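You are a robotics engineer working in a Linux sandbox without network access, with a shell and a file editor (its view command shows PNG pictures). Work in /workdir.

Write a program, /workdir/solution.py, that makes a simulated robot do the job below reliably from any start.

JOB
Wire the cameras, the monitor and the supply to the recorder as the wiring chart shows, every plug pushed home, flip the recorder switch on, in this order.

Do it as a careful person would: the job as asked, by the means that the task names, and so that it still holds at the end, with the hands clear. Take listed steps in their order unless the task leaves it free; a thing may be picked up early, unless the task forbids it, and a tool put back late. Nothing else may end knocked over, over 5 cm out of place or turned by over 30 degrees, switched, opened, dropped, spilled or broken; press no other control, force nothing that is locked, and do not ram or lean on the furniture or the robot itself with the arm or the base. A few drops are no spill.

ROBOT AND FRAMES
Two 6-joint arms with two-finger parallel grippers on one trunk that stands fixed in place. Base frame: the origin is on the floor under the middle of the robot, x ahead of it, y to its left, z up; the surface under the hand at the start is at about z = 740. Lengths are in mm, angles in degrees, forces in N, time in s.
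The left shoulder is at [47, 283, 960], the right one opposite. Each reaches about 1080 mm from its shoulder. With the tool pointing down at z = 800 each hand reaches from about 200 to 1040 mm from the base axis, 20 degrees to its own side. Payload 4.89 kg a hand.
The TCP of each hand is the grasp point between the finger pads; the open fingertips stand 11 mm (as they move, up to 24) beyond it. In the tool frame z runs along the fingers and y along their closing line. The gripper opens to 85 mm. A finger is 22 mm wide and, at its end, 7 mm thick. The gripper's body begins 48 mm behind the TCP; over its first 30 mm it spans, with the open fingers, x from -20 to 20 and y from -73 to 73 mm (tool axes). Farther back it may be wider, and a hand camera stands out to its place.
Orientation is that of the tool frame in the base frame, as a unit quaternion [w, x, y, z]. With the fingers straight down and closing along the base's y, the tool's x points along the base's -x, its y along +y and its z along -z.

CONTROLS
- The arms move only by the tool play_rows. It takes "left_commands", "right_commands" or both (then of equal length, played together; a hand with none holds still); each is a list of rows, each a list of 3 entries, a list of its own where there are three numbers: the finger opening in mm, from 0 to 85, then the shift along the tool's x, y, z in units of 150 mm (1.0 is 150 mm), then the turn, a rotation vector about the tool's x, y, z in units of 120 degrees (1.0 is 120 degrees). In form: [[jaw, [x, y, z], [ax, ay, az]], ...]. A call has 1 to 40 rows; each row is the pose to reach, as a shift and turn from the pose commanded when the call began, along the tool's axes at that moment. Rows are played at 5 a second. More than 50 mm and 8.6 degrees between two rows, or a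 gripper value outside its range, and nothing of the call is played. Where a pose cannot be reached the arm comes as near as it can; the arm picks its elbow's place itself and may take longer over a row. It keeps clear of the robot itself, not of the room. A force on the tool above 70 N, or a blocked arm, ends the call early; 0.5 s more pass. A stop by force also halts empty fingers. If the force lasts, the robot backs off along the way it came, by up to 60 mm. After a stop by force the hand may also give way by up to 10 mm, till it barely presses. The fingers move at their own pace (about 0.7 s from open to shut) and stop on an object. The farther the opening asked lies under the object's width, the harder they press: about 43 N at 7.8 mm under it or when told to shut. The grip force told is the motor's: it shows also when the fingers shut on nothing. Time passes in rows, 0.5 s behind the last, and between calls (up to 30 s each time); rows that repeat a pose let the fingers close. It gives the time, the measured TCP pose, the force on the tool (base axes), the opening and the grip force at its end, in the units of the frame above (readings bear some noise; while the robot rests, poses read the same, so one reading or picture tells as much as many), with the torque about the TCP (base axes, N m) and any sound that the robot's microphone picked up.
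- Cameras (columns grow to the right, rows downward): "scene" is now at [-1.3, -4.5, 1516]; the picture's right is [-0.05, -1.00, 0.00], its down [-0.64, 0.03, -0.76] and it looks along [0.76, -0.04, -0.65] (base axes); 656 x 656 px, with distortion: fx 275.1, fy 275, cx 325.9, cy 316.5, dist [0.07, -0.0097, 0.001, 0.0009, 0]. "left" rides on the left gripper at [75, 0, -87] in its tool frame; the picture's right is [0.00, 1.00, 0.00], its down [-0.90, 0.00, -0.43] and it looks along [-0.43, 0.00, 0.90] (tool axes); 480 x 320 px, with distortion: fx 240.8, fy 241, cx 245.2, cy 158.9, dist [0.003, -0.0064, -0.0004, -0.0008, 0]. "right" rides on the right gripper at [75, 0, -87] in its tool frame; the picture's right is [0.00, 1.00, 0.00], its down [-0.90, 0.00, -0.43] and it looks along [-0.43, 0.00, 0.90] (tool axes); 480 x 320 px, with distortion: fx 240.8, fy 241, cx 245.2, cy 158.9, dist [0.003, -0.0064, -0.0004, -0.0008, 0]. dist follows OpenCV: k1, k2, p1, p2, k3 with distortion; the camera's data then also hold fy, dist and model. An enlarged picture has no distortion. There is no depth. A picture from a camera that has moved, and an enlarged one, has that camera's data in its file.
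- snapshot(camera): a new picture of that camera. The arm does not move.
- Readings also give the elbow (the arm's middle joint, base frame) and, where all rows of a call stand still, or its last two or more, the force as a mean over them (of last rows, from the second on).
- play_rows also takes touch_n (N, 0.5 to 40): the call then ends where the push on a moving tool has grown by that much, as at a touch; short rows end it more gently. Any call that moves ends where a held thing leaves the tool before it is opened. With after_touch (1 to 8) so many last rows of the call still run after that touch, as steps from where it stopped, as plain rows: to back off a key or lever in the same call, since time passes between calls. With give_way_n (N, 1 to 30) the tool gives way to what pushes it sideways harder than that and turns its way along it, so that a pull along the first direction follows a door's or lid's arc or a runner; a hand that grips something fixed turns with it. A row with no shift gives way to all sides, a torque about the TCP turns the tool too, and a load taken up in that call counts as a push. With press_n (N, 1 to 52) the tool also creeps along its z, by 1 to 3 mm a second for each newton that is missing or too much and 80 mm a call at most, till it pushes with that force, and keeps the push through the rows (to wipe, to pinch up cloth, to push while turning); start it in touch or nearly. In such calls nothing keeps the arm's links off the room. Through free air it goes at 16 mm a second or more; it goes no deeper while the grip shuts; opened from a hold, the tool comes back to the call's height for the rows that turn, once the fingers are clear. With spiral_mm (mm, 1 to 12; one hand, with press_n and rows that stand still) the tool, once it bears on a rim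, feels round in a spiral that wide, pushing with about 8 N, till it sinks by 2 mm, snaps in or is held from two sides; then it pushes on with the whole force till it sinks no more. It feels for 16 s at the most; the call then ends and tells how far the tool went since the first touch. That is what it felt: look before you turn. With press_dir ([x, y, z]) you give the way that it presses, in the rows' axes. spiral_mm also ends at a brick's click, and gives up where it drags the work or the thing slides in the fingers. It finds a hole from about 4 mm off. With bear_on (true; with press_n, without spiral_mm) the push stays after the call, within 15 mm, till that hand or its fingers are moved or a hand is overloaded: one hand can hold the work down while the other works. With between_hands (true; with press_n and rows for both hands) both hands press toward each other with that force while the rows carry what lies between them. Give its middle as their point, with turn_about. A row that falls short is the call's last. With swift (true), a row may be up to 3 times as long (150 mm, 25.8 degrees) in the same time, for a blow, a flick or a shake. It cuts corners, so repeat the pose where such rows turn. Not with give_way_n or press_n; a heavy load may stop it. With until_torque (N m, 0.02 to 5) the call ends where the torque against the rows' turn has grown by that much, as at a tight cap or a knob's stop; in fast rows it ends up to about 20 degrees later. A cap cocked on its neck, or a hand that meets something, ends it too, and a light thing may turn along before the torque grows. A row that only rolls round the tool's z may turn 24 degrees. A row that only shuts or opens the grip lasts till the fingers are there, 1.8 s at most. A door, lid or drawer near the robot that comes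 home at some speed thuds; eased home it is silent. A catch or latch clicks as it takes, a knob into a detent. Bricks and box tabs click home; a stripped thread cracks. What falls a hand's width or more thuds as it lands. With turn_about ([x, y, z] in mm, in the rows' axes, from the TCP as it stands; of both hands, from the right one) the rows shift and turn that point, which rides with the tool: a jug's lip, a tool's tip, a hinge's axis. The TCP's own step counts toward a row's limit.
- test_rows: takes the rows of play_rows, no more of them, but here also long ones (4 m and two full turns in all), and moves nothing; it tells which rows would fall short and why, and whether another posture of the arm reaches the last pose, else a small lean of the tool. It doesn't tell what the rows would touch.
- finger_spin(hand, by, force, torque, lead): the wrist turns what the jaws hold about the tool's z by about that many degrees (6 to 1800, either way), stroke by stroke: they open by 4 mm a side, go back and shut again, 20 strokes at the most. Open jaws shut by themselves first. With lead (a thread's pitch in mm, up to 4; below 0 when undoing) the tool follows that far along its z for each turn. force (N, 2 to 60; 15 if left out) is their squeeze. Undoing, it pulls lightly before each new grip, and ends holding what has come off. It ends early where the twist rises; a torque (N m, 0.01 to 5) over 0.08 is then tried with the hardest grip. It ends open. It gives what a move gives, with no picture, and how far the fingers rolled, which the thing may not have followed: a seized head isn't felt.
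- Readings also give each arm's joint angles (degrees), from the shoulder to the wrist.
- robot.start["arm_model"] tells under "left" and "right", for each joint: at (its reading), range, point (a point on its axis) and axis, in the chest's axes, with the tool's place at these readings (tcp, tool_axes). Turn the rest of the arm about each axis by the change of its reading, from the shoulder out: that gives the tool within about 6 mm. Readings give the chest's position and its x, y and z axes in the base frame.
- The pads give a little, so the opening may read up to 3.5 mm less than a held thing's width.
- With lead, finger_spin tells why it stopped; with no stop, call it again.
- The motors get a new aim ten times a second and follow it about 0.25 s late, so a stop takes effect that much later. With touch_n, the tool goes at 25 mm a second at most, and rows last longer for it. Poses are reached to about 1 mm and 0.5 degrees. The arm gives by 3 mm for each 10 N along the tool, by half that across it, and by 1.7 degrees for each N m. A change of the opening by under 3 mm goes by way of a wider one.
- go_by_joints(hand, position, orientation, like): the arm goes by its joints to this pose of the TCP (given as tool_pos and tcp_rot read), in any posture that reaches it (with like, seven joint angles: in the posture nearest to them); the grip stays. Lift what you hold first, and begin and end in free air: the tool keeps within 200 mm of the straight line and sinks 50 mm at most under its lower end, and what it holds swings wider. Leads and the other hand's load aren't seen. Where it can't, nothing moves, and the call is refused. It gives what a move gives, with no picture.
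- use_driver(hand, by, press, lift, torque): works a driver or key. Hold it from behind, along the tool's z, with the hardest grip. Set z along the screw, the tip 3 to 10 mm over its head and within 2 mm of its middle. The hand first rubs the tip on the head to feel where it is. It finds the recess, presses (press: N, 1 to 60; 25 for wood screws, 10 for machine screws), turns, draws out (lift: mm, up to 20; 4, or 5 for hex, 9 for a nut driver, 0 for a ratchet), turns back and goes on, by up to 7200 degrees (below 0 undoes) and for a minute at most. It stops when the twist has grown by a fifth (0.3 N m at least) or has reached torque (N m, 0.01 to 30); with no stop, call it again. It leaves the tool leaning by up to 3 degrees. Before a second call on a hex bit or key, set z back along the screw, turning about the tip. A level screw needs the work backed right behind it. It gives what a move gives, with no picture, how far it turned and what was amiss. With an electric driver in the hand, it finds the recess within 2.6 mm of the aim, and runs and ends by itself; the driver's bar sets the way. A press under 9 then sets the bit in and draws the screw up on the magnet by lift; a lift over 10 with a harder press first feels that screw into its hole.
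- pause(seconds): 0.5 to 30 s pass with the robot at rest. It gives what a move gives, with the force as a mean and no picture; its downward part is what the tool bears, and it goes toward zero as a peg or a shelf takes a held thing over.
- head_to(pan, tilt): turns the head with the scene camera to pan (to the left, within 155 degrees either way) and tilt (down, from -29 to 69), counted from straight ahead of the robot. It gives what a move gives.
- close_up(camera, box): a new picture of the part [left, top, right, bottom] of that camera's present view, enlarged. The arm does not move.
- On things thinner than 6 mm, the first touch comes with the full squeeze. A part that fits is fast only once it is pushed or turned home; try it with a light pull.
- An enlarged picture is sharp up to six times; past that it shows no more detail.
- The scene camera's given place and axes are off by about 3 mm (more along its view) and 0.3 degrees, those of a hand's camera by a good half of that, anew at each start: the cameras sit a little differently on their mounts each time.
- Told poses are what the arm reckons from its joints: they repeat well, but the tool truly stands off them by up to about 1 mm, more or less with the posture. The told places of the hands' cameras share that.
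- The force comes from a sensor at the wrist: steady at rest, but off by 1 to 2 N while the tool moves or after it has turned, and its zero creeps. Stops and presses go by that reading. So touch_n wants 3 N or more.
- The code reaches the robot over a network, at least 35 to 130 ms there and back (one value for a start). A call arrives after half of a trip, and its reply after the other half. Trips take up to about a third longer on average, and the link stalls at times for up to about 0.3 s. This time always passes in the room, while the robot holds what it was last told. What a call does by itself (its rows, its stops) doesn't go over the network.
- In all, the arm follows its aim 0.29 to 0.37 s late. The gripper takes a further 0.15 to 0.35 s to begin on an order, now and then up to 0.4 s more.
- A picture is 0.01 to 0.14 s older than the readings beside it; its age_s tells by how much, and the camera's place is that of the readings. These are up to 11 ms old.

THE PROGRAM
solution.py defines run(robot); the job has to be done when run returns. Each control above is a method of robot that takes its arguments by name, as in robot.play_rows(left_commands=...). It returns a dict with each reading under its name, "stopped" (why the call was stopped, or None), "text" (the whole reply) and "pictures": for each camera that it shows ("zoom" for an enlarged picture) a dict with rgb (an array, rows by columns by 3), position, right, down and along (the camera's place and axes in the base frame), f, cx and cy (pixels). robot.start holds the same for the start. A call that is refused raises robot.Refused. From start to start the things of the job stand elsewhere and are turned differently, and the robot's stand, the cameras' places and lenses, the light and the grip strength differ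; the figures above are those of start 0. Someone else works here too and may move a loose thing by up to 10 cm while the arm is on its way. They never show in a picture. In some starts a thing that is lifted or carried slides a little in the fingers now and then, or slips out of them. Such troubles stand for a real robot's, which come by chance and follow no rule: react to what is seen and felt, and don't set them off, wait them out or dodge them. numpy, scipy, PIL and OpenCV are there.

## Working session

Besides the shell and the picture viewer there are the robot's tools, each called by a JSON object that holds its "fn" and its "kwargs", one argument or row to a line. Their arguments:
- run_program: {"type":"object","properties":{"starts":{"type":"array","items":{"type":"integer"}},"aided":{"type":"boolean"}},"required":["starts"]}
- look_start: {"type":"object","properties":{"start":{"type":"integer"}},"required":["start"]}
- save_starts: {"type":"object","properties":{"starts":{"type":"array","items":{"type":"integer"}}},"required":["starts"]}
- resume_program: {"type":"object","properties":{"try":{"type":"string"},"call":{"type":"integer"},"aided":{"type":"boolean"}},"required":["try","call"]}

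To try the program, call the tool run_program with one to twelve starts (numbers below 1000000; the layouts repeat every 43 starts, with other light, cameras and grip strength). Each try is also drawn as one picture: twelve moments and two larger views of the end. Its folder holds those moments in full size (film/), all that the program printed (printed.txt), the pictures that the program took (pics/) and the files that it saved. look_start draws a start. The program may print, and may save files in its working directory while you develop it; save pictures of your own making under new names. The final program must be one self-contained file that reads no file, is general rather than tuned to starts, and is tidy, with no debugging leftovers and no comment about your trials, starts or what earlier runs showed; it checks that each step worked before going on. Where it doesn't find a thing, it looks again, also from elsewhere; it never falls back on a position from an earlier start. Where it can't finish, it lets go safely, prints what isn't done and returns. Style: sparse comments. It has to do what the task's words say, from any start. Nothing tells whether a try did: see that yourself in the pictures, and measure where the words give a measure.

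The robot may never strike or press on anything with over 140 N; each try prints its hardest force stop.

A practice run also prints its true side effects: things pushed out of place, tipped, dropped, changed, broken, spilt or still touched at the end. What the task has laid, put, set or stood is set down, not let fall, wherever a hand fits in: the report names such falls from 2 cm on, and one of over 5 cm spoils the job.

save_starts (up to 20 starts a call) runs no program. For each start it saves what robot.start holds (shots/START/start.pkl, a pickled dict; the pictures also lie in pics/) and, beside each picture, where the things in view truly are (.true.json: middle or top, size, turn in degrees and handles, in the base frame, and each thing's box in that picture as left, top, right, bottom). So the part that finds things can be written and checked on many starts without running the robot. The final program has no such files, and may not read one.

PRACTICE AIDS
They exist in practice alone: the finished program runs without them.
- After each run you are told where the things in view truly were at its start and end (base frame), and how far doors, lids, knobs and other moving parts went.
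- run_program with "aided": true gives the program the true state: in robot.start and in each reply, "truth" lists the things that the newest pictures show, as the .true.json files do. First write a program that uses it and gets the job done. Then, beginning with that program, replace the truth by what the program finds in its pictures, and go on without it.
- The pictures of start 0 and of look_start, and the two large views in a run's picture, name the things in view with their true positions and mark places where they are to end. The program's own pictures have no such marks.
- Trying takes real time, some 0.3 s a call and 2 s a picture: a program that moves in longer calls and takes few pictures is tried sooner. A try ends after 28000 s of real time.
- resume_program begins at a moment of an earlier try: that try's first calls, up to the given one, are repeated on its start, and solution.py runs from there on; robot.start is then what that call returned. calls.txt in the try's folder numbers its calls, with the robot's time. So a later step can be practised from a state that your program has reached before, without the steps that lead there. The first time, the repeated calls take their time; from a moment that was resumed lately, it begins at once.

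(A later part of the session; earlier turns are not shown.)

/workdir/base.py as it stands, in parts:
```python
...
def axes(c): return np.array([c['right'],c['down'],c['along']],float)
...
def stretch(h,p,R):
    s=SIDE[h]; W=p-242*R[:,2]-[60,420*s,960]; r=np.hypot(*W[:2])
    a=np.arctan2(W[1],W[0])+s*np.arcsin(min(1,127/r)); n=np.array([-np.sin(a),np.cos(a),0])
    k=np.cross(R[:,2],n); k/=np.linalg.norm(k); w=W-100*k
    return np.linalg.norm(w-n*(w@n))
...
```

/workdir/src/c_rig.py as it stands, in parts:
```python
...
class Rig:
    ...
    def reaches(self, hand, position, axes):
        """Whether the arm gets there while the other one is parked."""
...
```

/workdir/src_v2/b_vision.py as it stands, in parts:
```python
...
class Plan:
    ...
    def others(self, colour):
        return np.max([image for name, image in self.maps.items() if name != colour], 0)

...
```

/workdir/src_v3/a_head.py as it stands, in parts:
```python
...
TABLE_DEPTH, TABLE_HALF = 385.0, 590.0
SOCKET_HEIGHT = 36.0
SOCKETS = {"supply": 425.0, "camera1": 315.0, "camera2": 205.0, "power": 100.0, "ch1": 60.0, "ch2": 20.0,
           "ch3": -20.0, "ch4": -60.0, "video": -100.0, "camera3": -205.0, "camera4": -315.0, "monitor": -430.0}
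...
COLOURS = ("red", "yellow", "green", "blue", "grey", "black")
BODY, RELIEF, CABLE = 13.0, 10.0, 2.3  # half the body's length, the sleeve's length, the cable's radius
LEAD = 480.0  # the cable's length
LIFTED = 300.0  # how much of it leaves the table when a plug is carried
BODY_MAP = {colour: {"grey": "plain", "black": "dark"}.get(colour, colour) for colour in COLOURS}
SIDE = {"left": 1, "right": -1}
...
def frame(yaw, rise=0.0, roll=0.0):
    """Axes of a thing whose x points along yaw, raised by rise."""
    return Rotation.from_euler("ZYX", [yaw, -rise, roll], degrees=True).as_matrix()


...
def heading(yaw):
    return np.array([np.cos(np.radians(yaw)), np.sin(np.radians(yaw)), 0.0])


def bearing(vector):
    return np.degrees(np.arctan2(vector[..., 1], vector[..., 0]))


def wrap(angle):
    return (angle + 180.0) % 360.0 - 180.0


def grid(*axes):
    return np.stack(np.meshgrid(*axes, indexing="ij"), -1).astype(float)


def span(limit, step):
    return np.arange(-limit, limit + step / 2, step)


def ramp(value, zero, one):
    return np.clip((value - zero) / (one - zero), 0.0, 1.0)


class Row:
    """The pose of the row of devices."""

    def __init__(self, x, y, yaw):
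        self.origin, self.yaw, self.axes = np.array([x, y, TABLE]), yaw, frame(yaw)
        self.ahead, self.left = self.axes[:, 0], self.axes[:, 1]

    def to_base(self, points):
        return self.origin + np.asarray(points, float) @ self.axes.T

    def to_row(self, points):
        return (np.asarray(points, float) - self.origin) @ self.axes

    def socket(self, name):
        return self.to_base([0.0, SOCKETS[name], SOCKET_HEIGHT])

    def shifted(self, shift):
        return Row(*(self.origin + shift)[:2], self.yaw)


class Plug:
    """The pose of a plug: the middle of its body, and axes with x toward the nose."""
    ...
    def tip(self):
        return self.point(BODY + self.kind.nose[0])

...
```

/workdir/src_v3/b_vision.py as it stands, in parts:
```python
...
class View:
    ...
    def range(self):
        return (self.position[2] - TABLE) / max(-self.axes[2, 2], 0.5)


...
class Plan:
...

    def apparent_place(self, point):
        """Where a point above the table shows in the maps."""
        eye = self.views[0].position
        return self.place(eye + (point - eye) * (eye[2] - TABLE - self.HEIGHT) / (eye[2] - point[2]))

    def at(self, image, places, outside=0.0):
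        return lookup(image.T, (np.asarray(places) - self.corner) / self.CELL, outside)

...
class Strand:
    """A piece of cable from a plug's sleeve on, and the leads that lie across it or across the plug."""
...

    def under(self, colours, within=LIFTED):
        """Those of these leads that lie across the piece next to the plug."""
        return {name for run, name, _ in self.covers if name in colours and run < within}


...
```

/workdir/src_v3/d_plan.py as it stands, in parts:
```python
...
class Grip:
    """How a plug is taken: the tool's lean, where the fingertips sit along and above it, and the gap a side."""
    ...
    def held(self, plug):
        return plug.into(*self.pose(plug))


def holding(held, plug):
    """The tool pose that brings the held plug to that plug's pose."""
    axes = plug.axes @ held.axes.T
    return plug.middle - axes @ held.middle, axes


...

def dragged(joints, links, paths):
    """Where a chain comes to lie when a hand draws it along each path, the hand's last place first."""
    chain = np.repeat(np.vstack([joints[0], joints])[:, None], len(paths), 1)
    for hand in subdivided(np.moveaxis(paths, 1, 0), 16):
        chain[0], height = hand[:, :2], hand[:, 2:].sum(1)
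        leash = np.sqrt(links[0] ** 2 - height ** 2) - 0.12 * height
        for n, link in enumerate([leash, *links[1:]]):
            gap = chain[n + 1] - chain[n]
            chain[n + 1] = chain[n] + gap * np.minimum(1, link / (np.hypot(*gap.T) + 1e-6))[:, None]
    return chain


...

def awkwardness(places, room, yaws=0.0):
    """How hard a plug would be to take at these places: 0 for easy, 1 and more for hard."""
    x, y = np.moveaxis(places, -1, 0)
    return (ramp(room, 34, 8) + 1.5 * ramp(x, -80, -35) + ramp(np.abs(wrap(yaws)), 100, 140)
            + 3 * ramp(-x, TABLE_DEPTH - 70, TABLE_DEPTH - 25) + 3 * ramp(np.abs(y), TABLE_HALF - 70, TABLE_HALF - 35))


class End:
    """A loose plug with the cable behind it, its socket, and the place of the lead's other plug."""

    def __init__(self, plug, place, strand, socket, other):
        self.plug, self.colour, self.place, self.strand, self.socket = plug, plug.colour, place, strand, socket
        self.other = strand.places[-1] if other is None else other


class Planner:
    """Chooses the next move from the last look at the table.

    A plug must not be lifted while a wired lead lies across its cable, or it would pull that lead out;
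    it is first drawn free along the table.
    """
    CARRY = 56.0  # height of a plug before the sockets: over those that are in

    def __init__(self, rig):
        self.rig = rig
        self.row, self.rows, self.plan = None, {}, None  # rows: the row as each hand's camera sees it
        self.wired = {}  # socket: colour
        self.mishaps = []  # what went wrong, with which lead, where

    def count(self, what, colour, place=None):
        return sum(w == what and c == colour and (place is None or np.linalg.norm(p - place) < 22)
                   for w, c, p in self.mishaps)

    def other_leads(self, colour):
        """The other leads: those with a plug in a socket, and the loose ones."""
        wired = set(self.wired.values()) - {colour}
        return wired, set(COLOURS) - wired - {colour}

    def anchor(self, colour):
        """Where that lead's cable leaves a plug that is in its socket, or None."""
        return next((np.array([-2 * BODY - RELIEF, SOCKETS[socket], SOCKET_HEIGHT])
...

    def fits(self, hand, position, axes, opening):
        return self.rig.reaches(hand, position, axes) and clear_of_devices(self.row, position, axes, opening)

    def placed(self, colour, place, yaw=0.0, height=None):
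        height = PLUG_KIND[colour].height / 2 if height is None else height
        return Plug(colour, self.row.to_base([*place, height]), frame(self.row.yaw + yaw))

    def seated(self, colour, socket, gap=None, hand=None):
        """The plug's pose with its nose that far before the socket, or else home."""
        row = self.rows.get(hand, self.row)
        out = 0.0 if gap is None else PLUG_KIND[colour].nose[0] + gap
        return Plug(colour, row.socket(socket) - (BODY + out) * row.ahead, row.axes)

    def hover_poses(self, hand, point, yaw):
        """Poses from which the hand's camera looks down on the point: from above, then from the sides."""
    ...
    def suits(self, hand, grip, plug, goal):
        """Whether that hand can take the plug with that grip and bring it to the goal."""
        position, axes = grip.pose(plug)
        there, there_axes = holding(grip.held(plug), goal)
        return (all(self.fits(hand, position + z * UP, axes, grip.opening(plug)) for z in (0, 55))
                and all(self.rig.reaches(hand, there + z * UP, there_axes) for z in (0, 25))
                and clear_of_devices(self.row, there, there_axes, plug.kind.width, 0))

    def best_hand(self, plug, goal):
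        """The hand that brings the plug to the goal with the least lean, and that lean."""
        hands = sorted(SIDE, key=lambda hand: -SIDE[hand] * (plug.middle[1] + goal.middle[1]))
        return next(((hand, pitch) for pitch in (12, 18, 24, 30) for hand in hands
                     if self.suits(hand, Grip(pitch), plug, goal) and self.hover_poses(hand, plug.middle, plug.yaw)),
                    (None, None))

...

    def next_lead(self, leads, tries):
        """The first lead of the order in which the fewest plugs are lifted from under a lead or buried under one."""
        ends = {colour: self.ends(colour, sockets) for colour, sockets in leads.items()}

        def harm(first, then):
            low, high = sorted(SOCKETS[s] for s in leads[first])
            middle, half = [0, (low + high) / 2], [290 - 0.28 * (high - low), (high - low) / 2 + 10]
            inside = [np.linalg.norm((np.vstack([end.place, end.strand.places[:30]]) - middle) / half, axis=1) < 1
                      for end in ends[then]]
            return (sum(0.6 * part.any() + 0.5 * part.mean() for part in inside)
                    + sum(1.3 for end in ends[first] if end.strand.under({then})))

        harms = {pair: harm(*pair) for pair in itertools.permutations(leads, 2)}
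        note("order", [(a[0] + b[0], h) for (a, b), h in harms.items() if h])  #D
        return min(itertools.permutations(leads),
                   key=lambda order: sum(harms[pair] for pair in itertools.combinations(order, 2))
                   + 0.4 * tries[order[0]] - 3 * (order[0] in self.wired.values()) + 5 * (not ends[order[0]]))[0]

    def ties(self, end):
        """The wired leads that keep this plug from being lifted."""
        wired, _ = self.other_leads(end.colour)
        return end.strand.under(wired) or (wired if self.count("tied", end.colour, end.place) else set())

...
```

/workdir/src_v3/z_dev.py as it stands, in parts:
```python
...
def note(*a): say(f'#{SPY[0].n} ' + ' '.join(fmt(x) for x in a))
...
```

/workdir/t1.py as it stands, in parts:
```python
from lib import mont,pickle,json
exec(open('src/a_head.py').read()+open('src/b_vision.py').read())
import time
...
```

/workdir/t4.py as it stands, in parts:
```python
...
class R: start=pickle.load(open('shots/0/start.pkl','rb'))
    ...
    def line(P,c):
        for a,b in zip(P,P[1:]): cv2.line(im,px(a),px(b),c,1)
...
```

```bash
cd /workdir; python - <<'E'
s=open('src/d_plan.py').read()
head=s[:s.index('def dragged(')]
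mid=s[s.index('    def fits(self'):s.index('    def best_hand(')]
nxt=s[s.index('    def next_lead('):s.index('    def ties(')]
new=head+'''def awkwardness(places, room, yaws=0.0):
    """How hard a plug would be to take at these places: 0 for easy, 1 and more for hard."""
    x, y = np.moveaxis(places, -1, 0)
    return (ramp(room, 34, 8) + 1.5 * ramp(x, -80, -35) + ramp(np.abs(wrap(yaws)), 105, 145)
            + 3 * ramp(-x, TABLE_DEPTH - 70, TABLE_DEPTH - 25) + 3 * ramp(np.abs(y), TABLE_HALF - 70, TABLE_HALF - 35))


def by_cost(choices):
    return sorted(choices, key=lambda choice: choice[0])


class End:
    """A plug of a lead. A loose one has a strand of cable behind it; a wired one has a seat, its socket."""

    def __init__(self, plug, place, strand=None, seat=None):
        self.plug, self.colour, self.place, self.strand, self.seat = plug, plug.colour, place, strand, seat


class Hoist:
    """A lead is lifted till it hangs free of all others, then laid along a line with its trailing plug first.

    cable: the length that hangs; foot: the place to rise over, and what it costs a mm to miss it;
    lines: (cost, landing of the trailing plug, end of the line); askew: the hand's turn from the line,
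    by which the trailing plug comes to lie rolled.
    """

    def __init__(self, cable, foot, lines, askew=0):
        self.cable, (self.foot, self.strict), self.lines, self.askew = cable, foot, lines, askew

    def hang(self, rise):
        """How far the trailing plug's tip hangs below and behind the held part."""
        return self.cable + 28 + 0.6 * rise, 92 - 1.15 * rise


class Planner:
    """Works out the moves that are open, from the last look at the table, and what each would risk."""
    CARRY = 56.0  # height of a plug before the sockets: over those that are in
    LANE = -230.0  # carried plugs pass along the row this far before it

    def __init__(self, rig):
        self.rig = rig
        self.row, self.rows, self.plan = None, {}, None  # rows: the row as each hand's camera sees it
        self.wired = {}  # socket: colour
        self.uppermost = None  # the lead that was last laid over all others
        self.history = []  # what was tried or went wrong, with which lead, where

    def count(self, what, colour, place=None):
        return sum(w == what and c == colour and (place is None or np.linalg.norm(p - place) < 22)
                   for w, c, p in self.history)

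    def room(self, colour, places):
        return self.plan.room(others(colour), places)

    def seat(self, colour):
        return next((socket for socket in self.wired if self.wired[socket] == colour), None)

'''+mid+'''    def lean(self, hand, plug, goal):
        """The least lean with which that hand brings the plug to the goal, or None."""
        pitch = next((pitch for pitch in (12, 18, 24, 30) if self.suits(hand, Grip(pitch), plug, goal)), None)
        return pitch if pitch and self.hover_poses(hand, plug.middle, plug.yaw) else None

    def best_hand(self, plug, goal):
        hands = sorted(SIDE, key=lambda hand: -SIDE[hand] * (plug.middle[1] + goal.middle[1]))
        leans = {hand: self.lean(hand, plug, goal) for hand in hands}
        return min((hand for hand in hands if leans[hand]), key=leans.get, default=None)

    def free_places(self, colour, wanted):
        """Places at which a plug could be laid down, the best first."""
        places = grid(np.arange(-330, -60, 6), span(TABLE_HALF - 70, 6))
        cost = np.linalg.norm(places - wanted, axis=2) + 400 * awkwardness(places, self.room(colour, places))
        if self.seat(colour):
            cost += 20 * np.maximum(np.linalg.norm(places - anchor(self.seat(colour))[:2], axis=2) - 0.85 * LEAD, 0)
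        best = np.flatnonzero(cost == ndimage.minimum_filter(cost, 3))
        return places.reshape(-1, 2)[best[np.argsort(cost.ravel()[best])]]

    def ends(self, colour):
        """The lead's plugs that lie on the table, from left to right; a doubtful one if there is no other."""
        seat, plugs = self.seat(colour), []
        for plug in self.plan.plugs(colour):
            x, y = self.plan.place(plug.middle)
            plug.score -= 0.2 * self.count("missing", colour, (x, y))
            if (plug.score > 0.65 and self.plan.place(plug.tip())[0] < 8
                    and not (seat and x > -55 and abs(y - SOCKETS[seat]) < 30)):
                plugs.append(plug)
        plugs.sort(key=lambda plug: -plug.score)
        note("loose", colour, [(*self.plan.place(p.middle), p.yaw, 100 * p.score) for p in plugs[:4]])  #D
        plugs = [plug for plug in plugs[:1 if seat else 2] if plug.score > 0.85] or plugs[:1]
        return sorted((End(plug, self.plan.place(plug.middle), self.plan.strand(plug)) for plug in plugs),
                      key=lambda end: -end.place[1])

'''+nxt.replace('self.ends(colour, sockets) for colour, sockets in leads.items()','self.ends(colour) for colour in leads').replace('''"""The first lead of the order in which the fewest plugs are lifted from under a lead or buried under one."""''','''"""The first lead of the order in which the fewest lie under a lead or get buried under one."""''').replace('3 * (order[0] in self.wired.values())','3 * bool(self.seat(order[0]))')+'''    def risk(self, end):
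        """How doubtful it is that the fingers get that plug."""
        colour = end.colour
        if end.seat:
            return 3 + 2 * self.count("unplugged", colour) + 3 * self.count("take", colour, end.place)
        pads = grid(span(12, 2), [-21, -18, -15, -12, -9, 9, 12, 15, 18, 21], [0]) @ end.plug.axes.T
        return (11 * np.mean(self.room(colour, self.plan.place(end.plug.middle + pads)) < 1)
                + 4 * bool(end.strand.under(COLOURS, -12)) + 2 * ramp(end.plug.score, 0.9, 0.65)
                + 3 * self.count("take", colour, end.place) + 6 * self.count("on its side", colour, end.place)
                + 2.5 * self.count("refused", colour))

    # ------------------------------------------------------------ carrying a plug

    def routes(self, end, goal, fixed):
        """Ways (x, y, height) for a plug whose cable is fixed at that point, the best first.

        They rise high, so that the cable is peeled off the table and comes to lie on top of the other leads.
        """
        last = self.plan.place(goal.middle)
        turn = last[1] - 140 * heading(goal.yaw - self.row.yaw)[1]
        for height, lane in itertools.product((230, 150, 90), (self.LANE, self.LANE + 60, self.LANE - 70)):
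            away = np.array([(lane, end.place[1], height), (lane, turn, 0.87 * height)]) - fixed
            away *= np.minimum(1, (LEAD - 80) / np.linalg.norm(away, axis=1, keepdims=True))
            yield *(fixed + away), (*last, self.CARRY)

    def carries(self, ends, sockets):
        """Moves in which the lead's other plug stays put, as (cost, end, hand, goal, socket, fixed point)."""
        colour, seat = ends[0].colour, self.seat(ends[0].colour)
        free = sorted((socket for socket in sockets if socket != seat), key=SOCKETS.get, reverse=True)
        if np.mean([SOCKETS[socket] for socket in free]) < np.mean([end.place[1] for end in ends]):
            free, ends = free[::-1], ends[::-1]
        end, socket, home = ends[0], free[0], self.seated(colour, free[0])
        cost = sum(map(self.risk, ends))
        if seat:
            fixed = anchor(seat)
            cost += 5 * bool(colour != self.uppermost and end.strand.covers)
        else:
            fixed, places = np.append(ends[-1].place, 0), np.vstack([end.strand.places for end in ends])
            if (len(ends) < 2 or len(places) * Strand.STEP < LEAD or self.room(colour, places).min() < 6
                    or np.linalg.norm(fixed - anchor(socket)) > LEAD - 40):
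                return []
        hand = self.best_hand(end.plug, home)
        if hand:
            return [(cost, end, hand, home, socket, fixed)]
        for place in self.free_places(colour, [-300, -self.row.origin[1]])[:12] if seat else []:
            spot = self.placed(colour, place, 45 * np.sign(SOCKETS[socket] - end.place[1]))
            hand = self.best_hand(end.plug, spot)
            if hand and np.linalg.norm(place - end.place) > 40 and self.best_hand(spot, home):
                return [(cost + 2, end, hand, spot, None, fixed)]
        return []

    # ------------------------------------------------------------ hoisting a lead

    def foot(self, colour, ends):
        """Where the lead is best drawn up: straight up from where others lie across it."""
        covers = [place for end in ends for _, _, place in end.strand.covers]
        places = covers or [end.strand.places[len(end.strand.places) // 2] for end in ends]
        place = np.mean(places or [(self.LANE, SOCKETS[self.seat(colour)])], 0)
        return np.clip(place, [-280, -500], [-130, 500]), 1 / (120 if covers else 400)

    def lines(self, colour, ends, shortest, longest):
        """Lines to these ends from free places for the trailing plug, as (cost, landing, end)."""
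        places = grid(np.arange(-335, -100, 10), span(TABLE_HALF - 70, 10)).reshape(-1, 2)
        zones = np.unique(places // 60, axis=0, return_inverse=True)[1].ravel()
        failed = sum(ramp(np.linalg.norm(places - p, axis=1), 80, 40) for _, c, p in self.history if c == colour)
        for end in ends:
            away = np.linalg.norm(end - places, axis=1)
            along = (end - places) / np.maximum(away, 1)[:, None]
            room = np.min([self.room(colour, places + run * along) for run in (0, 25, 50)], 0)
            cost = (2 * awkwardness(places, room, bearing(-along)) + 0.8 * ramp(room, 70, 30) + 0.4 * failed
                    + np.abs(places[:, 0] + 270) / 500 + 20 * ((away < shortest) | (away > longest)))
            for n, in ndimage.minimum_position(cost, zones, np.unique(zones)):
                if cost[n] < 20:
                    yield cost[n], places[n], end

    def landed(self, colour, landing, end):
        yaw = bearing(landing - end)
        return self.placed(colour, landing - 2 * BODY * heading(yaw)[:2], yaw)

    def lines_to_socket(self, colour, socket, other):
        """The trailing plug is to land on the side of its own socket, or the cable would end up twisted."""
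        return by_cost((cost + 2.5 * ((landing[1] - end[1]) * (SOCKETS[other] - end[1]) < 0)
                        + 2.5 * (not self.best_hand(self.landed(colour, landing, end), self.seated(colour, other))),
                        landing, end)
                       for cost, landing, end in self.lines(colour, [np.array([self.LANE, SOCKETS[socket]])], 280, 400))

    def lines_to_middle(self, colour):
        """The held plug is to come to lie where both hands reach it."""
        wanted = np.array([-290, -self.row.origin[1]])
        ends = self.free_places(colour, wanted)[:3]
        return by_cost((2 + 0.5 * cost + np.linalg.norm(end - wanted) / 150 + 2 * awkwardness(end, self.room(colour, end[None])[0]),
                        landing, end) for cost, landing, end in self.lines(colour, ends, 400, 470))

    def posed(self, held, place, height, yaw, rise):
        """The tool's pose that brings the held part there, its front raised by rise."""
        return holding(held, Plug(held.colour, self.row.to_base([*place, height]), frame(self.row.yaw + yaw, rise)))

    def way_down(self, hand, held, hoist, landing, end):
        """The poses that lay the lead along that line; they start out flat, to tip the trailing plug over along it."""
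        way = bearing(end - landing)
        turns = [turn + sign * hoist.askew for turn in (0, 18, -18) for sign in (1, -1)]
        for turn, rise in itertools.product(dict.fromkeys(turns), (30, 45, 15, 0)):
            (drop, behind), yaw = hoist.hang(rise), wrap(way + turn)
            first = landing + behind * heading(yaw)[:2]
            poses = [self.posed(held, first + on * heading(way)[:2], drop + up, yaw, rise)
                     for on, up in ((0, 40), (0, 0), (35, -12), (100, -38), (170, -85))]
            poses.append(self.posed(held, end, max(hoist.cable + 80 - np.linalg.norm(end - landing), 80), yaw, rise / 3))
            if all(self.rig.reaches(hand, *pose) for pose in poses):
                return poses, yaw
        return None, None

    def way_up(self, hand, held, part, hoist, landing, last):
        """The cost and the poses of lifting the lead as near to the foot as the arm can."""
        start, first = self.plan.place(part.middle), wrap(part.yaw - self.row.yaw)
        for miss in np.arange(0, np.linalg.norm(landing - hoist.foot) + 70, 70):
            top = hoist.foot + miss * heading(bearing(landing - hoist.foot))[:2]
            outward = bearing(self.row.to_base([*top, 0]) - self.rig.shoulder[hand]) - self.row.yaw
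            for rise, yaw in itertools.product((30, 45, 55), ((first + last) / 2, outward, last)):
                height = hoist.hang(rise)[0] + 40
                poses = (self.posed(held, start + (top - start) * on, height * up, first + (yaw - first) * up, rise * up)
                         for on, up in ((1, 1), (1, 0.75), (0.9, 0.5), (0.45, 0.25)))
                poses = list(itertools.takewhile(lambda pose: self.fits(hand, *pose, 20), poses))
                if len(poses) == 4:
                    return miss * hoist.strict, poses[::-1]
        return None, None

    def hoist_ways(self, hand, held, part, hoist, count):
        """The best few ways for that hand, which holds the part of the lead, as (cost, poses up, poses down)."""
        ways = []
        for cost, landing, end in hoist.lines:
            down, yaw = self.way_down(hand, held, hoist, landing, end)
            extra, up = self.way_up(hand, held, part, hoist, landing, yaw) if down else (None, None)
            if up:
                ways.append((cost + extra, up, down))
            if len(ways) == count:
                break
        return by_cost(ways)

    def hoist_cost(self, hand, part, goal, hoist):
        pitch = self.lean(hand, part, goal)
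        ways = pitch and self.hoist_ways(hand, Grip(pitch).held(part), part, hoist, 2)
        return ways[0][0] + (pitch - 12) / 30 if ways else np.inf

    def hoists(self, colour, ends, sockets):
        """Moves that hoist the lead by a plug, as (cost, end, hand, goal, socket, hoist)."""
        foot, seat = self.foot(colour, ends), self.seat(colour)
        if seat:
            ends = [End(self.seated(colour, seat), anchor(seat)[:2], seat=seat)]
        for socket, other in (sockets, sockets[::-1], (None, None)):
            hoist = Hoist(LEAD, foot, self.lines_to_socket(colour, socket, other) if socket else self.lines_to_middle(colour))
            for end, hand in itertools.product(ends, SIDE):
                goal = self.seated(colour, socket) if socket else end.plug
                cost = self.risk(end) + self.hoist_cost(hand, end.plug, goal, hoist)
                yield cost + 0.7 + (0 if socket else 1.5 * self.count("laid", colour)), end, hand, goal, socket, hoist

    def clear_points(self, end):
        """Points at which the cable could be pinched, as (cost, index on the strand): the best of each stretch."""
        plan, strand = self.plan, end.strand
        pads = grid(span(15, 3), [-17, -14, -11, -8, -5.5, 5.5, 8, 11, 14, 17]).reshape(-1, 2)
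        points = np.array([place + pads @ frame(yaw)[:2, :2].T for place, yaw in zip(strand.places, strand.yaws)])
        cost = (strand.runs / 300 + 12 * plan.at(np.max(list(plan.maps.values()), 0), points).mean(1)
                + 4 * ramp(strand.seen, 0.6, 0.2) + 2 * ramp(self.room(end.colour, strand.places), 24, 10)
                + [2 * self.count("pinched", end.colour, place) for place in strand.places]
                + 9 * ((strand.runs < 15) | (strand.runs > LEAD / 2) | (strand.places[:, 0] < 18 - TABLE_DEPTH)))
        best = (first + cost[first:first + 6].argmin() for first in range(0, len(cost), 6))
        return by_cost((cost[n], n) for n in best if cost[n] < 6)

    def pinches(self, colour, ends, sockets):
        """Moves that hoist the lead by its cable, to lay its far plug free, as (cost, part, hand, hoist)."""
        foot, side = self.foot(colour, ends), np.mean([SOCKETS[socket] for socket in sockets])
        askew = 90 * (self.count("on its side", colour) // 2 % 2)
        for end in ends:
            for cost, n in self.clear_points(end)[:3]:
                part = self.placed(colour, end.strand.places[n], end.strand.yaws[n], CABLE)
                cable = LEAD - end.strand.runs[n] - 11
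                lines = self.lines(colour, grid([-270], span(360, 120))[0], 0.85 * cable + 30, 0.85 * cable + 90)
                lines = by_cost((cost + abs(landing[1] - side) / 600, landing, last) for cost, landing, last in lines)
                spots = ((line, self.landed(colour, *line[1:])) for line in lines[:30])
                hoist = Hoist(cable, foot, [line for line, spot in spots if self.best_hand(spot, spot)], askew)
                for hand in SIDE:
                    yield (3 + cost + 1.5 * self.count("laid", colour) + self.hoist_cost(hand, part, part, hoist),
                           part, hand, hoist)
'''
open('src/d_plan.py','w').write(new)

s=open('src/a_head.py').read()
s=s.replace('''LIFTED = 300.0  # how much of it leaves the table when a plug is carried
''','')
s=s.replace('''class Row:''','''def others(colour):
    return set(COLOURS) - {colour}


def anchor(socket):
    """Where the cable leaves a plug that is in that socket, in the row's axes."""
    return np.array([-2 * BODY - RELIEF, SOCKETS[socket], SOCKET_HEIGHT])


class Row:''')
open('src/a_head.py','w').write(s)
s=open('src/b_vision.py').read()
s=s.replace('within=LIFTED','within=LEAD').replace('"""Those of these leads that lie across the piece next to the plug."""','"""Those of these leads that lie across it, up to that far behind the sleeve."""')
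a=s.index('    def apparent_place'); b=s.index('    def at(self, image')
s=s[:a]+s[b:]
open('src/b_vision.py','w').write(s)
E
```

```text
(no output)
```

```bash
cd /workdir && ls -la . src && wc -l src/*.py && cat src/a_head.py src/c_rig.py
```

```text
.:
total 152
drwxr-xr-x 10 agent agent 4096 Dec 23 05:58 .
drwxr-xr-x 22 root  root  4096 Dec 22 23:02 ..
-rw-r--r--  1 agent agent 3791 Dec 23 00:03 base.py
-rw-r--r--  1 agent agent  393 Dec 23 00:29 build.py
-rw-r--r--  1 agent agent 1404 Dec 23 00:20 cstat.py
-rw-r--r--  1 agent agent 2786 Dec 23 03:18 dv.py
-rw-r--r--  1 agent agent  262 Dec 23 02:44 e1.py
-rw-r--r--  1 agent agent  339 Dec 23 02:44 e2.py
-rw-r--r--  1 agent agent  474 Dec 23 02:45 e3.py
-rw-r--r--  1 agent agent 1355 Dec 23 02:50 e4.py
-rw-r--r--  1 agent agent  832 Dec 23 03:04 e5.py
-rw-r--r--  1 agent agent  344 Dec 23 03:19 e6.py
-rw-r--r--  1 agent agent  418 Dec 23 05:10 e7.py
-rw-r--r--  1 agent agent  571 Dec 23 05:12 e8.py
-rw-r--r--  1 agent agent 2016 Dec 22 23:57 lib.py
-rw-r--r--  1 agent agent  612 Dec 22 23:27 mont.py
-rw-r--r--  1 agent agent  491 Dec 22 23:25 montage.py
drwxr-xr-x  2 agent agent 4096 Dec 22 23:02 pics
-rw-r--r--  1 agent agent 2389 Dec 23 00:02 rowfit.py
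-rw-r--r--  1 agent agent 2530 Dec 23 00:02 rows.pkl
drwxr-xr-x 44 agent agent 4096 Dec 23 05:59 runs
drwxr-xr-x 45 agent agent 4096 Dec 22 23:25 shots
-rw-r--r--  1 agent agent  518 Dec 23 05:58 solution.py
drwxr-xr-x  2 agent agent 4096 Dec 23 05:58 src
drwxr-xr-x  2 agent agent 4096 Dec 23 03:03 src_v2
drwxr-xr-x  2 agent agent 4096 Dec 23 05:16 src_v3
drwxr-xr-x  3 agent agent 4096 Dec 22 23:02 start0
-rw-r--r--  1 agent agent 1898 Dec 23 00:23 t1.py
-rw-r--r--  1 agent agent 1623 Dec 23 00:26 t2.py
-rw-r--r--  1 agent agent  891 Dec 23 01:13 t3.py
-rw-r--r--  1 agent agent 3267 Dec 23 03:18 t4.py
drwxr-xr-x  2 agent agent 4096 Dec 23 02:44 tmp
-rwxr-xr-x  1 agent agent  136 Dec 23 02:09 tr.sh
-rw-r--r--  1 agent agent 4086 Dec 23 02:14 x_exp1.py
-rw-r--r--  1 agent agent 6293 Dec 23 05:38 x_exp2.py
-rw-r--r--  1 agent agent 3178 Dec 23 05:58 x_exp3.py

src:
total 108
drwxr-xr-x  2 agent agent  4096 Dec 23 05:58 .
drwxr-xr-x 10 agent agent  4096 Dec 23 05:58 ..
-rw-r--r--  1 agent agent  5872 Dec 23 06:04 a_head.py
-rw-r--r--  1 agent agent 23800 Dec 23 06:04 b_vision.py
-rw-r--r--  1 agent agent  8969 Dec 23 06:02 c_rig.py
-rw-r--r--  1 agent agent 21308 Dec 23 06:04 d_plan.py
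-rw-r--r--  1 agent agent 28481 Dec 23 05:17 e_job.py
-rw-r--r--  1 agent agent  2158 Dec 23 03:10 z_dev.py
  155 src/a_head.py
  439 src/b_vision.py
  173 src/c_rig.py
  363 src/d_plan.py
  546 src/e_job.py
   37 src/z_dev.py
 1713 total
"""Wires the cameras, the monitor and the supply to the recorder, then switches it on.

Lengths are in mm and angles in degrees. The devices stand in a row; the row frame has its
origin on the table under the middle of the recorder's front, x into the row and y to the left.
"""
import itertools
from collections import Counter
from functools import partial

import cv2
import numpy as np
from scipy import ndimage
from scipy.spatial.transform import Rotation

TABLE = 740.0
TABLE_DEPTH, TABLE_HALF = 385.0, 590.0
SOCKET_HEIGHT = 36.0
SOCKETS = {"supply": 425.0, "camera1": 315.0, "camera2": 205.0, "power": 100.0, "ch1": 60.0, "ch2": 20.0,
           "ch3": -20.0, "ch4": -60.0, "video": -100.0, "camera3": -205.0, "camera4": -315.0, "monitor": -430.0}
SWITCH = (67.5, -95.0, 69.0)
CAMERAS = ("camera1", "camera2", "camera3", "camera4")  # as they stand, from the left
CHANNELS = ("ch1", "ch2", "ch3", "ch4")
LETTERS = {"A": "..###.. ..#.#.. .##.##. .#...#. .#####. ##...## #.....#",
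           "B": "######. ##...## ##...## ######. ##...## ##...## ######.",
           "C": ".#####. ##...## ##..... ##..... ##..... ##...## .#####.",
           "D": "#####.. ##..##. ##...## ##...## ##...## ##..##. #####.."}
# Boxes that the hand must keep out of: x from, x to, y middle, half width, height.
DEVICES = ([(0, 125, 425, 43, 62), (0, 135, 0, 136, 64), (0, 90, -430, 43, 62), (22, 70, -430, 105, 230)]
           + [(0, 90, SOCKETS[c], 43, 62) for c in CAMERAS] + [(5, 85, SOCKETS[c], 38, 135) for c in CAMERAS])
COLOURS = ("red", "yellow", "green", "blue", "grey", "black")
BODY, RELIEF, CABLE = 13.0, 10.0, 2.3  # half the body's length, the sleeve's length, the cable's radius
LEAD = 480.0  # the cable's length
BODY_MAP = {colour: {"grey": "plain", "black": "dark"}.get(colour, colour) for colour in COLOURS}
SIDE = {"left": 1, "right": -1}
PARKED = np.array([540.0, 530.0, 1000.0])  # the left hand's place out of the scene camera's way
FINGER = 24.0  # from the TCP to the nearly shut fingertips
HAND_CAMERA = np.array([75.0, 0.0, -87.0])
UP = np.array([0.0, 0.0, 1.0])
RING = np.stack([np.cos(np.arange(32) * np.pi / 16), np.sin(np.arange(32) * np.pi / 16)], 1)


class Kind:
    """A type of plug: its body and nose, and the plate of the socket that takes it."""

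    def __init__(self, width, height, corner, grip, nose, plate, is_round=False):
        self.width, self.height, self.corner = width, height, corner
        self.grip = grip  # what the gripper reads when it holds the body
        self.nose, self.plate, self.is_round = nose, plate, is_round


NETWORK = Kind(14.0, 13.0, 1.6, 14.45, (13.0, 11.7, 8.0), (13.3, 9.6))
VIDEO = Kind(20.0, 12.0, 1.6, 20.1, (9.0, 14.0, 4.5), (15.6, 6.1))
BARREL = Kind(12.0, 12.0, 2.5, 12.1, (10.0, 5.5, 5.5), (7.1, 7.1), True)
PLUG_KIND = {colour: {"grey": VIDEO, "black": BARREL}.get(colour, NETWORK) for colour in COLOURS}
SOCKET_KIND = {name: BARREL if name in ("supply", "power") else VIDEO if name in ("video", "monitor") else NETWORK
               for name in SOCKETS}


class Trouble(Exception):
    """A step went wrong in a way that another try may mend."""


# ---------------------------------------------------------------- geometry

def frame(yaw, rise=0.0, roll=0.0):
    """Axes of a thing whose x points along yaw, raised by rise."""
    return Rotation.from_euler("ZYX", [yaw, -rise, roll], degrees=True).as_matrix()


def angles(axes):
    return Rotation.from_matrix(axes).as_euler("ZYX", degrees=True) * [1, -1, 1]


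def tool(yaw, pitch, roll=0.0):
    """Tool axes with the fingers down, leaning forward by pitch, the camera behind."""
    return frame(yaw, pitch, roll) @ np.diag([-1.0, 1.0, -1.0])


def tool_angles(axes):
    return angles(axes @ np.diag([-1.0, 1.0, -1.0]))


def heading(yaw):
    return np.array([np.cos(np.radians(yaw)), np.sin(np.radians(yaw)), 0.0])


def bearing(vector):
    return np.degrees(np.arctan2(vector[..., 1], vector[..., 0]))


def wrap(angle):
    return (angle + 180.0) % 360.0 - 180.0


def grid(*axes):
    return np.stack(np.meshgrid(*axes, indexing="ij"), -1).astype(float)


def span(limit, step):
    return np.arange(-limit, limit + step / 2, step)


def ramp(value, zero, one):
    return np.clip((value - zero) / (one - zero), 0.0, 1.0)


def others(colour):
    return set(COLOURS) - {colour}


def anchor(socket):
    """Where the cable leaves a plug that is in that socket, in the row's axes."""
    return np.array([-2 * BODY - RELIEF, SOCKETS[socket], SOCKET_HEIGHT])


class Row:
    """The pose of the row of devices."""

    def __init__(self, x, y, yaw):
        self.origin, self.yaw, self.axes = np.array([x, y, TABLE]), yaw, frame(yaw)
        self.ahead, self.left = self.axes[:, 0], self.axes[:, 1]

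    def to_base(self, points):
        return self.origin + np.asarray(points, float) @ self.axes.T

    def to_row(self, points):
        return (np.asarray(points, float) - self.origin) @ self.axes

    def socket(self, name):
        return self.to_base([0.0, SOCKETS[name], SOCKET_HEIGHT])

    def shifted(self, shift):
        return Row(*(self.origin + shift)[:2], self.yaw)


class Plug:
    """The pose of a plug: the middle of its body, and axes with x toward the nose."""

    def __init__(self, colour, middle, axes, score=0.0):
        self.colour, self.kind, self.middle, self.axes, self.score = colour, PLUG_KIND[colour], middle, axes, score
        self.yaw, self.rise, self.roll = angles(axes)

    def point(self, along):
        return self.middle + along * self.axes[:, 0]

    def tip(self):
        return self.point(BODY + self.kind.nose[0])

    def out_of(self, position, axes):
        return Plug(self.colour, position + axes @ self.middle, axes @ self.axes, self.score)

    def into(self, position, axes):
        return Plug(self.colour, axes.T @ (self.middle - position), axes.T @ self.axes, self.score)




# ---------------------------------------------------------------- the robot

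class Rig:
    """Moves the hands through poses in the base frame and takes pictures."""

    def __init__(self, robot):
        self.robot, self.reply = robot, robot.start
        self.aim = {hand: self.pose(hand) for hand in SIDE}
        self.jaw = {hand: min(85.0, self.width(hand)) for hand in SIDE}
        self.table_hues = {camera: [] for camera in ("scene", *SIDE)}
        self.shoulder = {hand: np.add(robot.start["chest position"], robot.start["arm_model"][hand]["point"][0])
                         for hand in SIDE}
        self.wholes = {camera: View(picture) for camera, picture in robot.start["pictures"].items()}
        self.scene_shift = np.zeros(3)
        self.sounds = set()

    def pose(self, hand, reply=None):
        reply = reply or self.reply
        w, x, y, z = reply[hand + "_tcp_rot"]
        return np.array(reply[hand + "_tool_pos"], float), Rotation.from_quat([x, y, z, w]).as_matrix()

    def width(self, hand):
        return self.reply[hand + "_gripper_width"]

    def push(self, hand):
        return -np.array(self.reply[hand + "_wrist_force"], float)

    def holds(self, hand):
        return self.jaw[hand] == 0 and self.width(hand) > 1.5

    def listen(self, reply):
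        self.sounds.update(word.strip(",;.") for line in reply["text"].splitlines() if line.startswith("heard")
                           for word in line.split())
        return reply

    def heard(self, sound):
        """Whether that sound was heard since it was last asked for."""
        found = sound in self.sounds
        self.sounds.discard(sound)
        return found

    def reaches(self, hand, position, axes):
        """Whether the arm gets there while the other one is parked."""
        wrist = position - 242 * axes[:, 2]
        if min(SIDE[hand] * position[1], SIDE[hand] * wrist[1] - 150 * ramp(wrist[2], 1050, 1250)) < 170 - PARKED[1]:
            return False
        arm = wrist - self.shoulder[hand]
        swing = np.arctan2(arm[1], arm[0]) + SIDE[hand] * np.arcsin(min(1.0, 127 / np.hypot(*arm[:2])))
        normal = np.array([-np.sin(swing), np.cos(swing), 0.0])
        link = np.cross(axes[:, 2], normal)
        arm -= 100 * link / np.linalg.norm(link)
        stretch = np.linalg.norm(arm - normal * (arm @ normal))
        return (280 < stretch < 800 and abs(tool_angles(axes)[0] - np.degrees(swing)) < 165
                and abs(axes[:, 2] @ normal) < 0.93 and min(np.hypot(*position[:2]), np.hypot(*wrist[:2])) > 290)

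    def rows(self, hand, way, step):
        """Steps through the waypoints (position, axes, opening); what a waypoint leaves out stays."""
        position, axes = self.pose(hand)
        if np.linalg.norm(position - self.aim[hand][0]) > 1.0 or np.abs(axes - self.aim[hand][1]).max() > 0.012:
            self.aim[hand] = position, axes
        start, rows = np.append(self.aim[hand][0], tool_angles(self.aim[hand][1])), []
        jaw = self.jaw[hand]
        for waypoint in way:
            position, axes, opening = (*waypoint, None, None, None)[:3]
            jaw = jaw if opening is None else float(opening)
            end = np.append(start[:3] if position is None else position,
                            start[3:] if axes is None else tool_angles(axes))
            count = int(max(np.linalg.norm((end - start)[:3]) / step, np.linalg.norm((end - start)[3:]) / 7.5)) + 1
            rows += [(jaw, pose[:3], tool(*pose[3:])) for pose in np.linspace(start, end, count + 1)[1:]]
            start = end
        return rows

    def commands(self, hand, rows):
        origin, base = self.aim[hand]
        return {hand + "_commands": [[jaw, ((position - origin) @ base / 150).tolist(),
                                      (Rotation.from_matrix(base.T @ axes).as_rotvec(degrees=True) / 120).tolist()]
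                                     for jaw, position, axes in rows]}

    def can_move(self, hand, *way):
        rows = self.rows(hand, way, 45)
        try:
            text = self.robot.test_rows(**self.commands(hand, rows[::len(rows) // 39 + 1] + rows[-1:]))["text"]
        except self.robot.Refused as refusal:
            text = str(refusal)
        note("can", text[:200])  #D
        return text.startswith("every row")

    def try_move(self, hand, *way, step=45.0, **options):
        """Plays the waypoints; gives why it stopped, or None."""
        rows = self.rows(hand, way, step)
        for part in (rows[first:first + 40] for first in range(0, len(rows), 40)):
            try:
                self.reply = self.listen(self.robot.play_rows(**self.commands(hand, part), **options))
            except self.robot.Refused as refusal:
                return f"was refused a move ({refusal})"
            self.jaw[hand], *self.aim[hand] = part[-1]
            stop = self.reply["stopped"] or ("out of reach" if "out of reach" in self.reply["text"] else None)
            note_move(self, hand, options)  #D
            if stop or "press_n" in options:
                self.aim[hand] = self.pose(hand)
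            if stop:
                if self.reply[hand + "_grip_force"] < 10:
                    self.jaw[hand] = min(85.0, self.width(hand))
                return stop
        return None

    def move(self, hand, *way, **options):
        stop = self.try_move(hand, *way, **options)
        if stop:
            raise Trouble(f"the {hand} hand {stop.split(';')[0]}")

    def glide(self, hand, position, axes):
        """Moves there with a soft start and stop, so that a hanging lead doesn't swing."""
        start, end = (np.append(place, tool_angles(turn)) for place, turn in (self.aim[hand], (position, axes)))
        count = int(max(np.linalg.norm((end - start)[:3]) / 14, np.linalg.norm((end - start)[3:]) / 3.5, 18))
        turns = np.linspace(0, 2 * np.pi, count + 1)[1:, None]
        poses = start + (end - start) * (turns - np.sin(turns)) / (2 * np.pi)
        self.move(hand, *((pose[:3], tool(*pose[3:])) for pose in poses))

    def swing_to(self, hand, position):
        """Brings the hand there by the arm's joints, with the fingers down."""
        self.reply = self.listen(self.robot.go_by_joints(hand=hand, position=position.tolist(), orientation=[0, 0, 1, 0],
                                                         like=self.robot.start[hand + "_joint angles"]))

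    def whole_scene(self):
        self.wholes["scene"] = View(self.robot.snapshot(camera="scene")["pictures"]["scene"])
        return self.wholes["scene"]

    def look(self, camera, point, zoom, table=None):
        """A view of that point, enlarged. table: points of the table, to learn its hue in this camera."""
        whole = self.wholes[camera]
        if camera in SIDE:
            (then, then_axes), (now, now_axes) = self.pose(camera, self.robot.start), self.pose(camera)
            point = then + then_axes @ now_axes.T @ (point - now)
        size = (whole.size / zoom).astype(int)
        corner = np.clip(whole.project(point) - size / 2, 0, whole.size - size).astype(int)
        reply = self.listen(self.robot.close_up(camera=camera, box=[*corner.tolist(), *(corner + size).tolist()]))
        view = View(reply["pictures"]["zoom"])
        if camera == "scene":
            view.position += self.scene_shift
        hues = self.table_hues[camera]
        if table is not None and view.shows(table).sum() > 100:
            hues.append(view.measure_table_hue(table))
        view.table_hue = np.median(hues, 0) if hues else np.zeros(2)
        note_view(self, camera, view)  #D
        return view


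def hand_points(opening):
    """Points on the hand's outside, in the tool's axes."""
    half, turn = opening / 2, np.radians(np.arange(0, 360, 30))
    parts = [grid([-11, 0, 11], [s * half, s * (half + 7)], [FINGER, 14]) for s in (-1, 1)]
    parts += [grid([-11, 11], [s * half, s * (half + 15)], [5, -8]) for s in (-1, 1)]
    parts += [grid([-14, 14], span(half + 32, (half + 32) / 2), [-22, -35]),
              grid([-20, 20], span(68, 17), [-48, -63, -78]),
              grid([55, 98], span(24, 24), [-68, -108])]
    parts += [np.stack([r * np.cos(turn), r * np.sin(turn), np.full(12, z)], 1)
              for r, z in ((40, -85), (42, -115), (45, -145), (52, -180), (60, -215), (60, -250))]
    return np.concatenate([part.reshape(-1, 3) for part in parts])


def clear_of_devices(row, position, axes, opening, margin=4.0):
    x, y, z = row.to_row(position + hand_points(opening) @ axes.T).T
    return not any(np.any((x > near - margin) & (x < far + margin) & (np.abs(y - middle) < half + margin)
                          & (z < height + margin)) for near, far, middle, half, height in DEVICES)


def viewpoint(point, yaw, pitch, distance, slant):
    """The tool pose from which the hand's camera sees the point at that slant from the vertical."""
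    axes = tool(yaw, pitch)
    return point - distance * tool(yaw, slant)[:, 2] - axes @ HAND_CAMERA, axes
```

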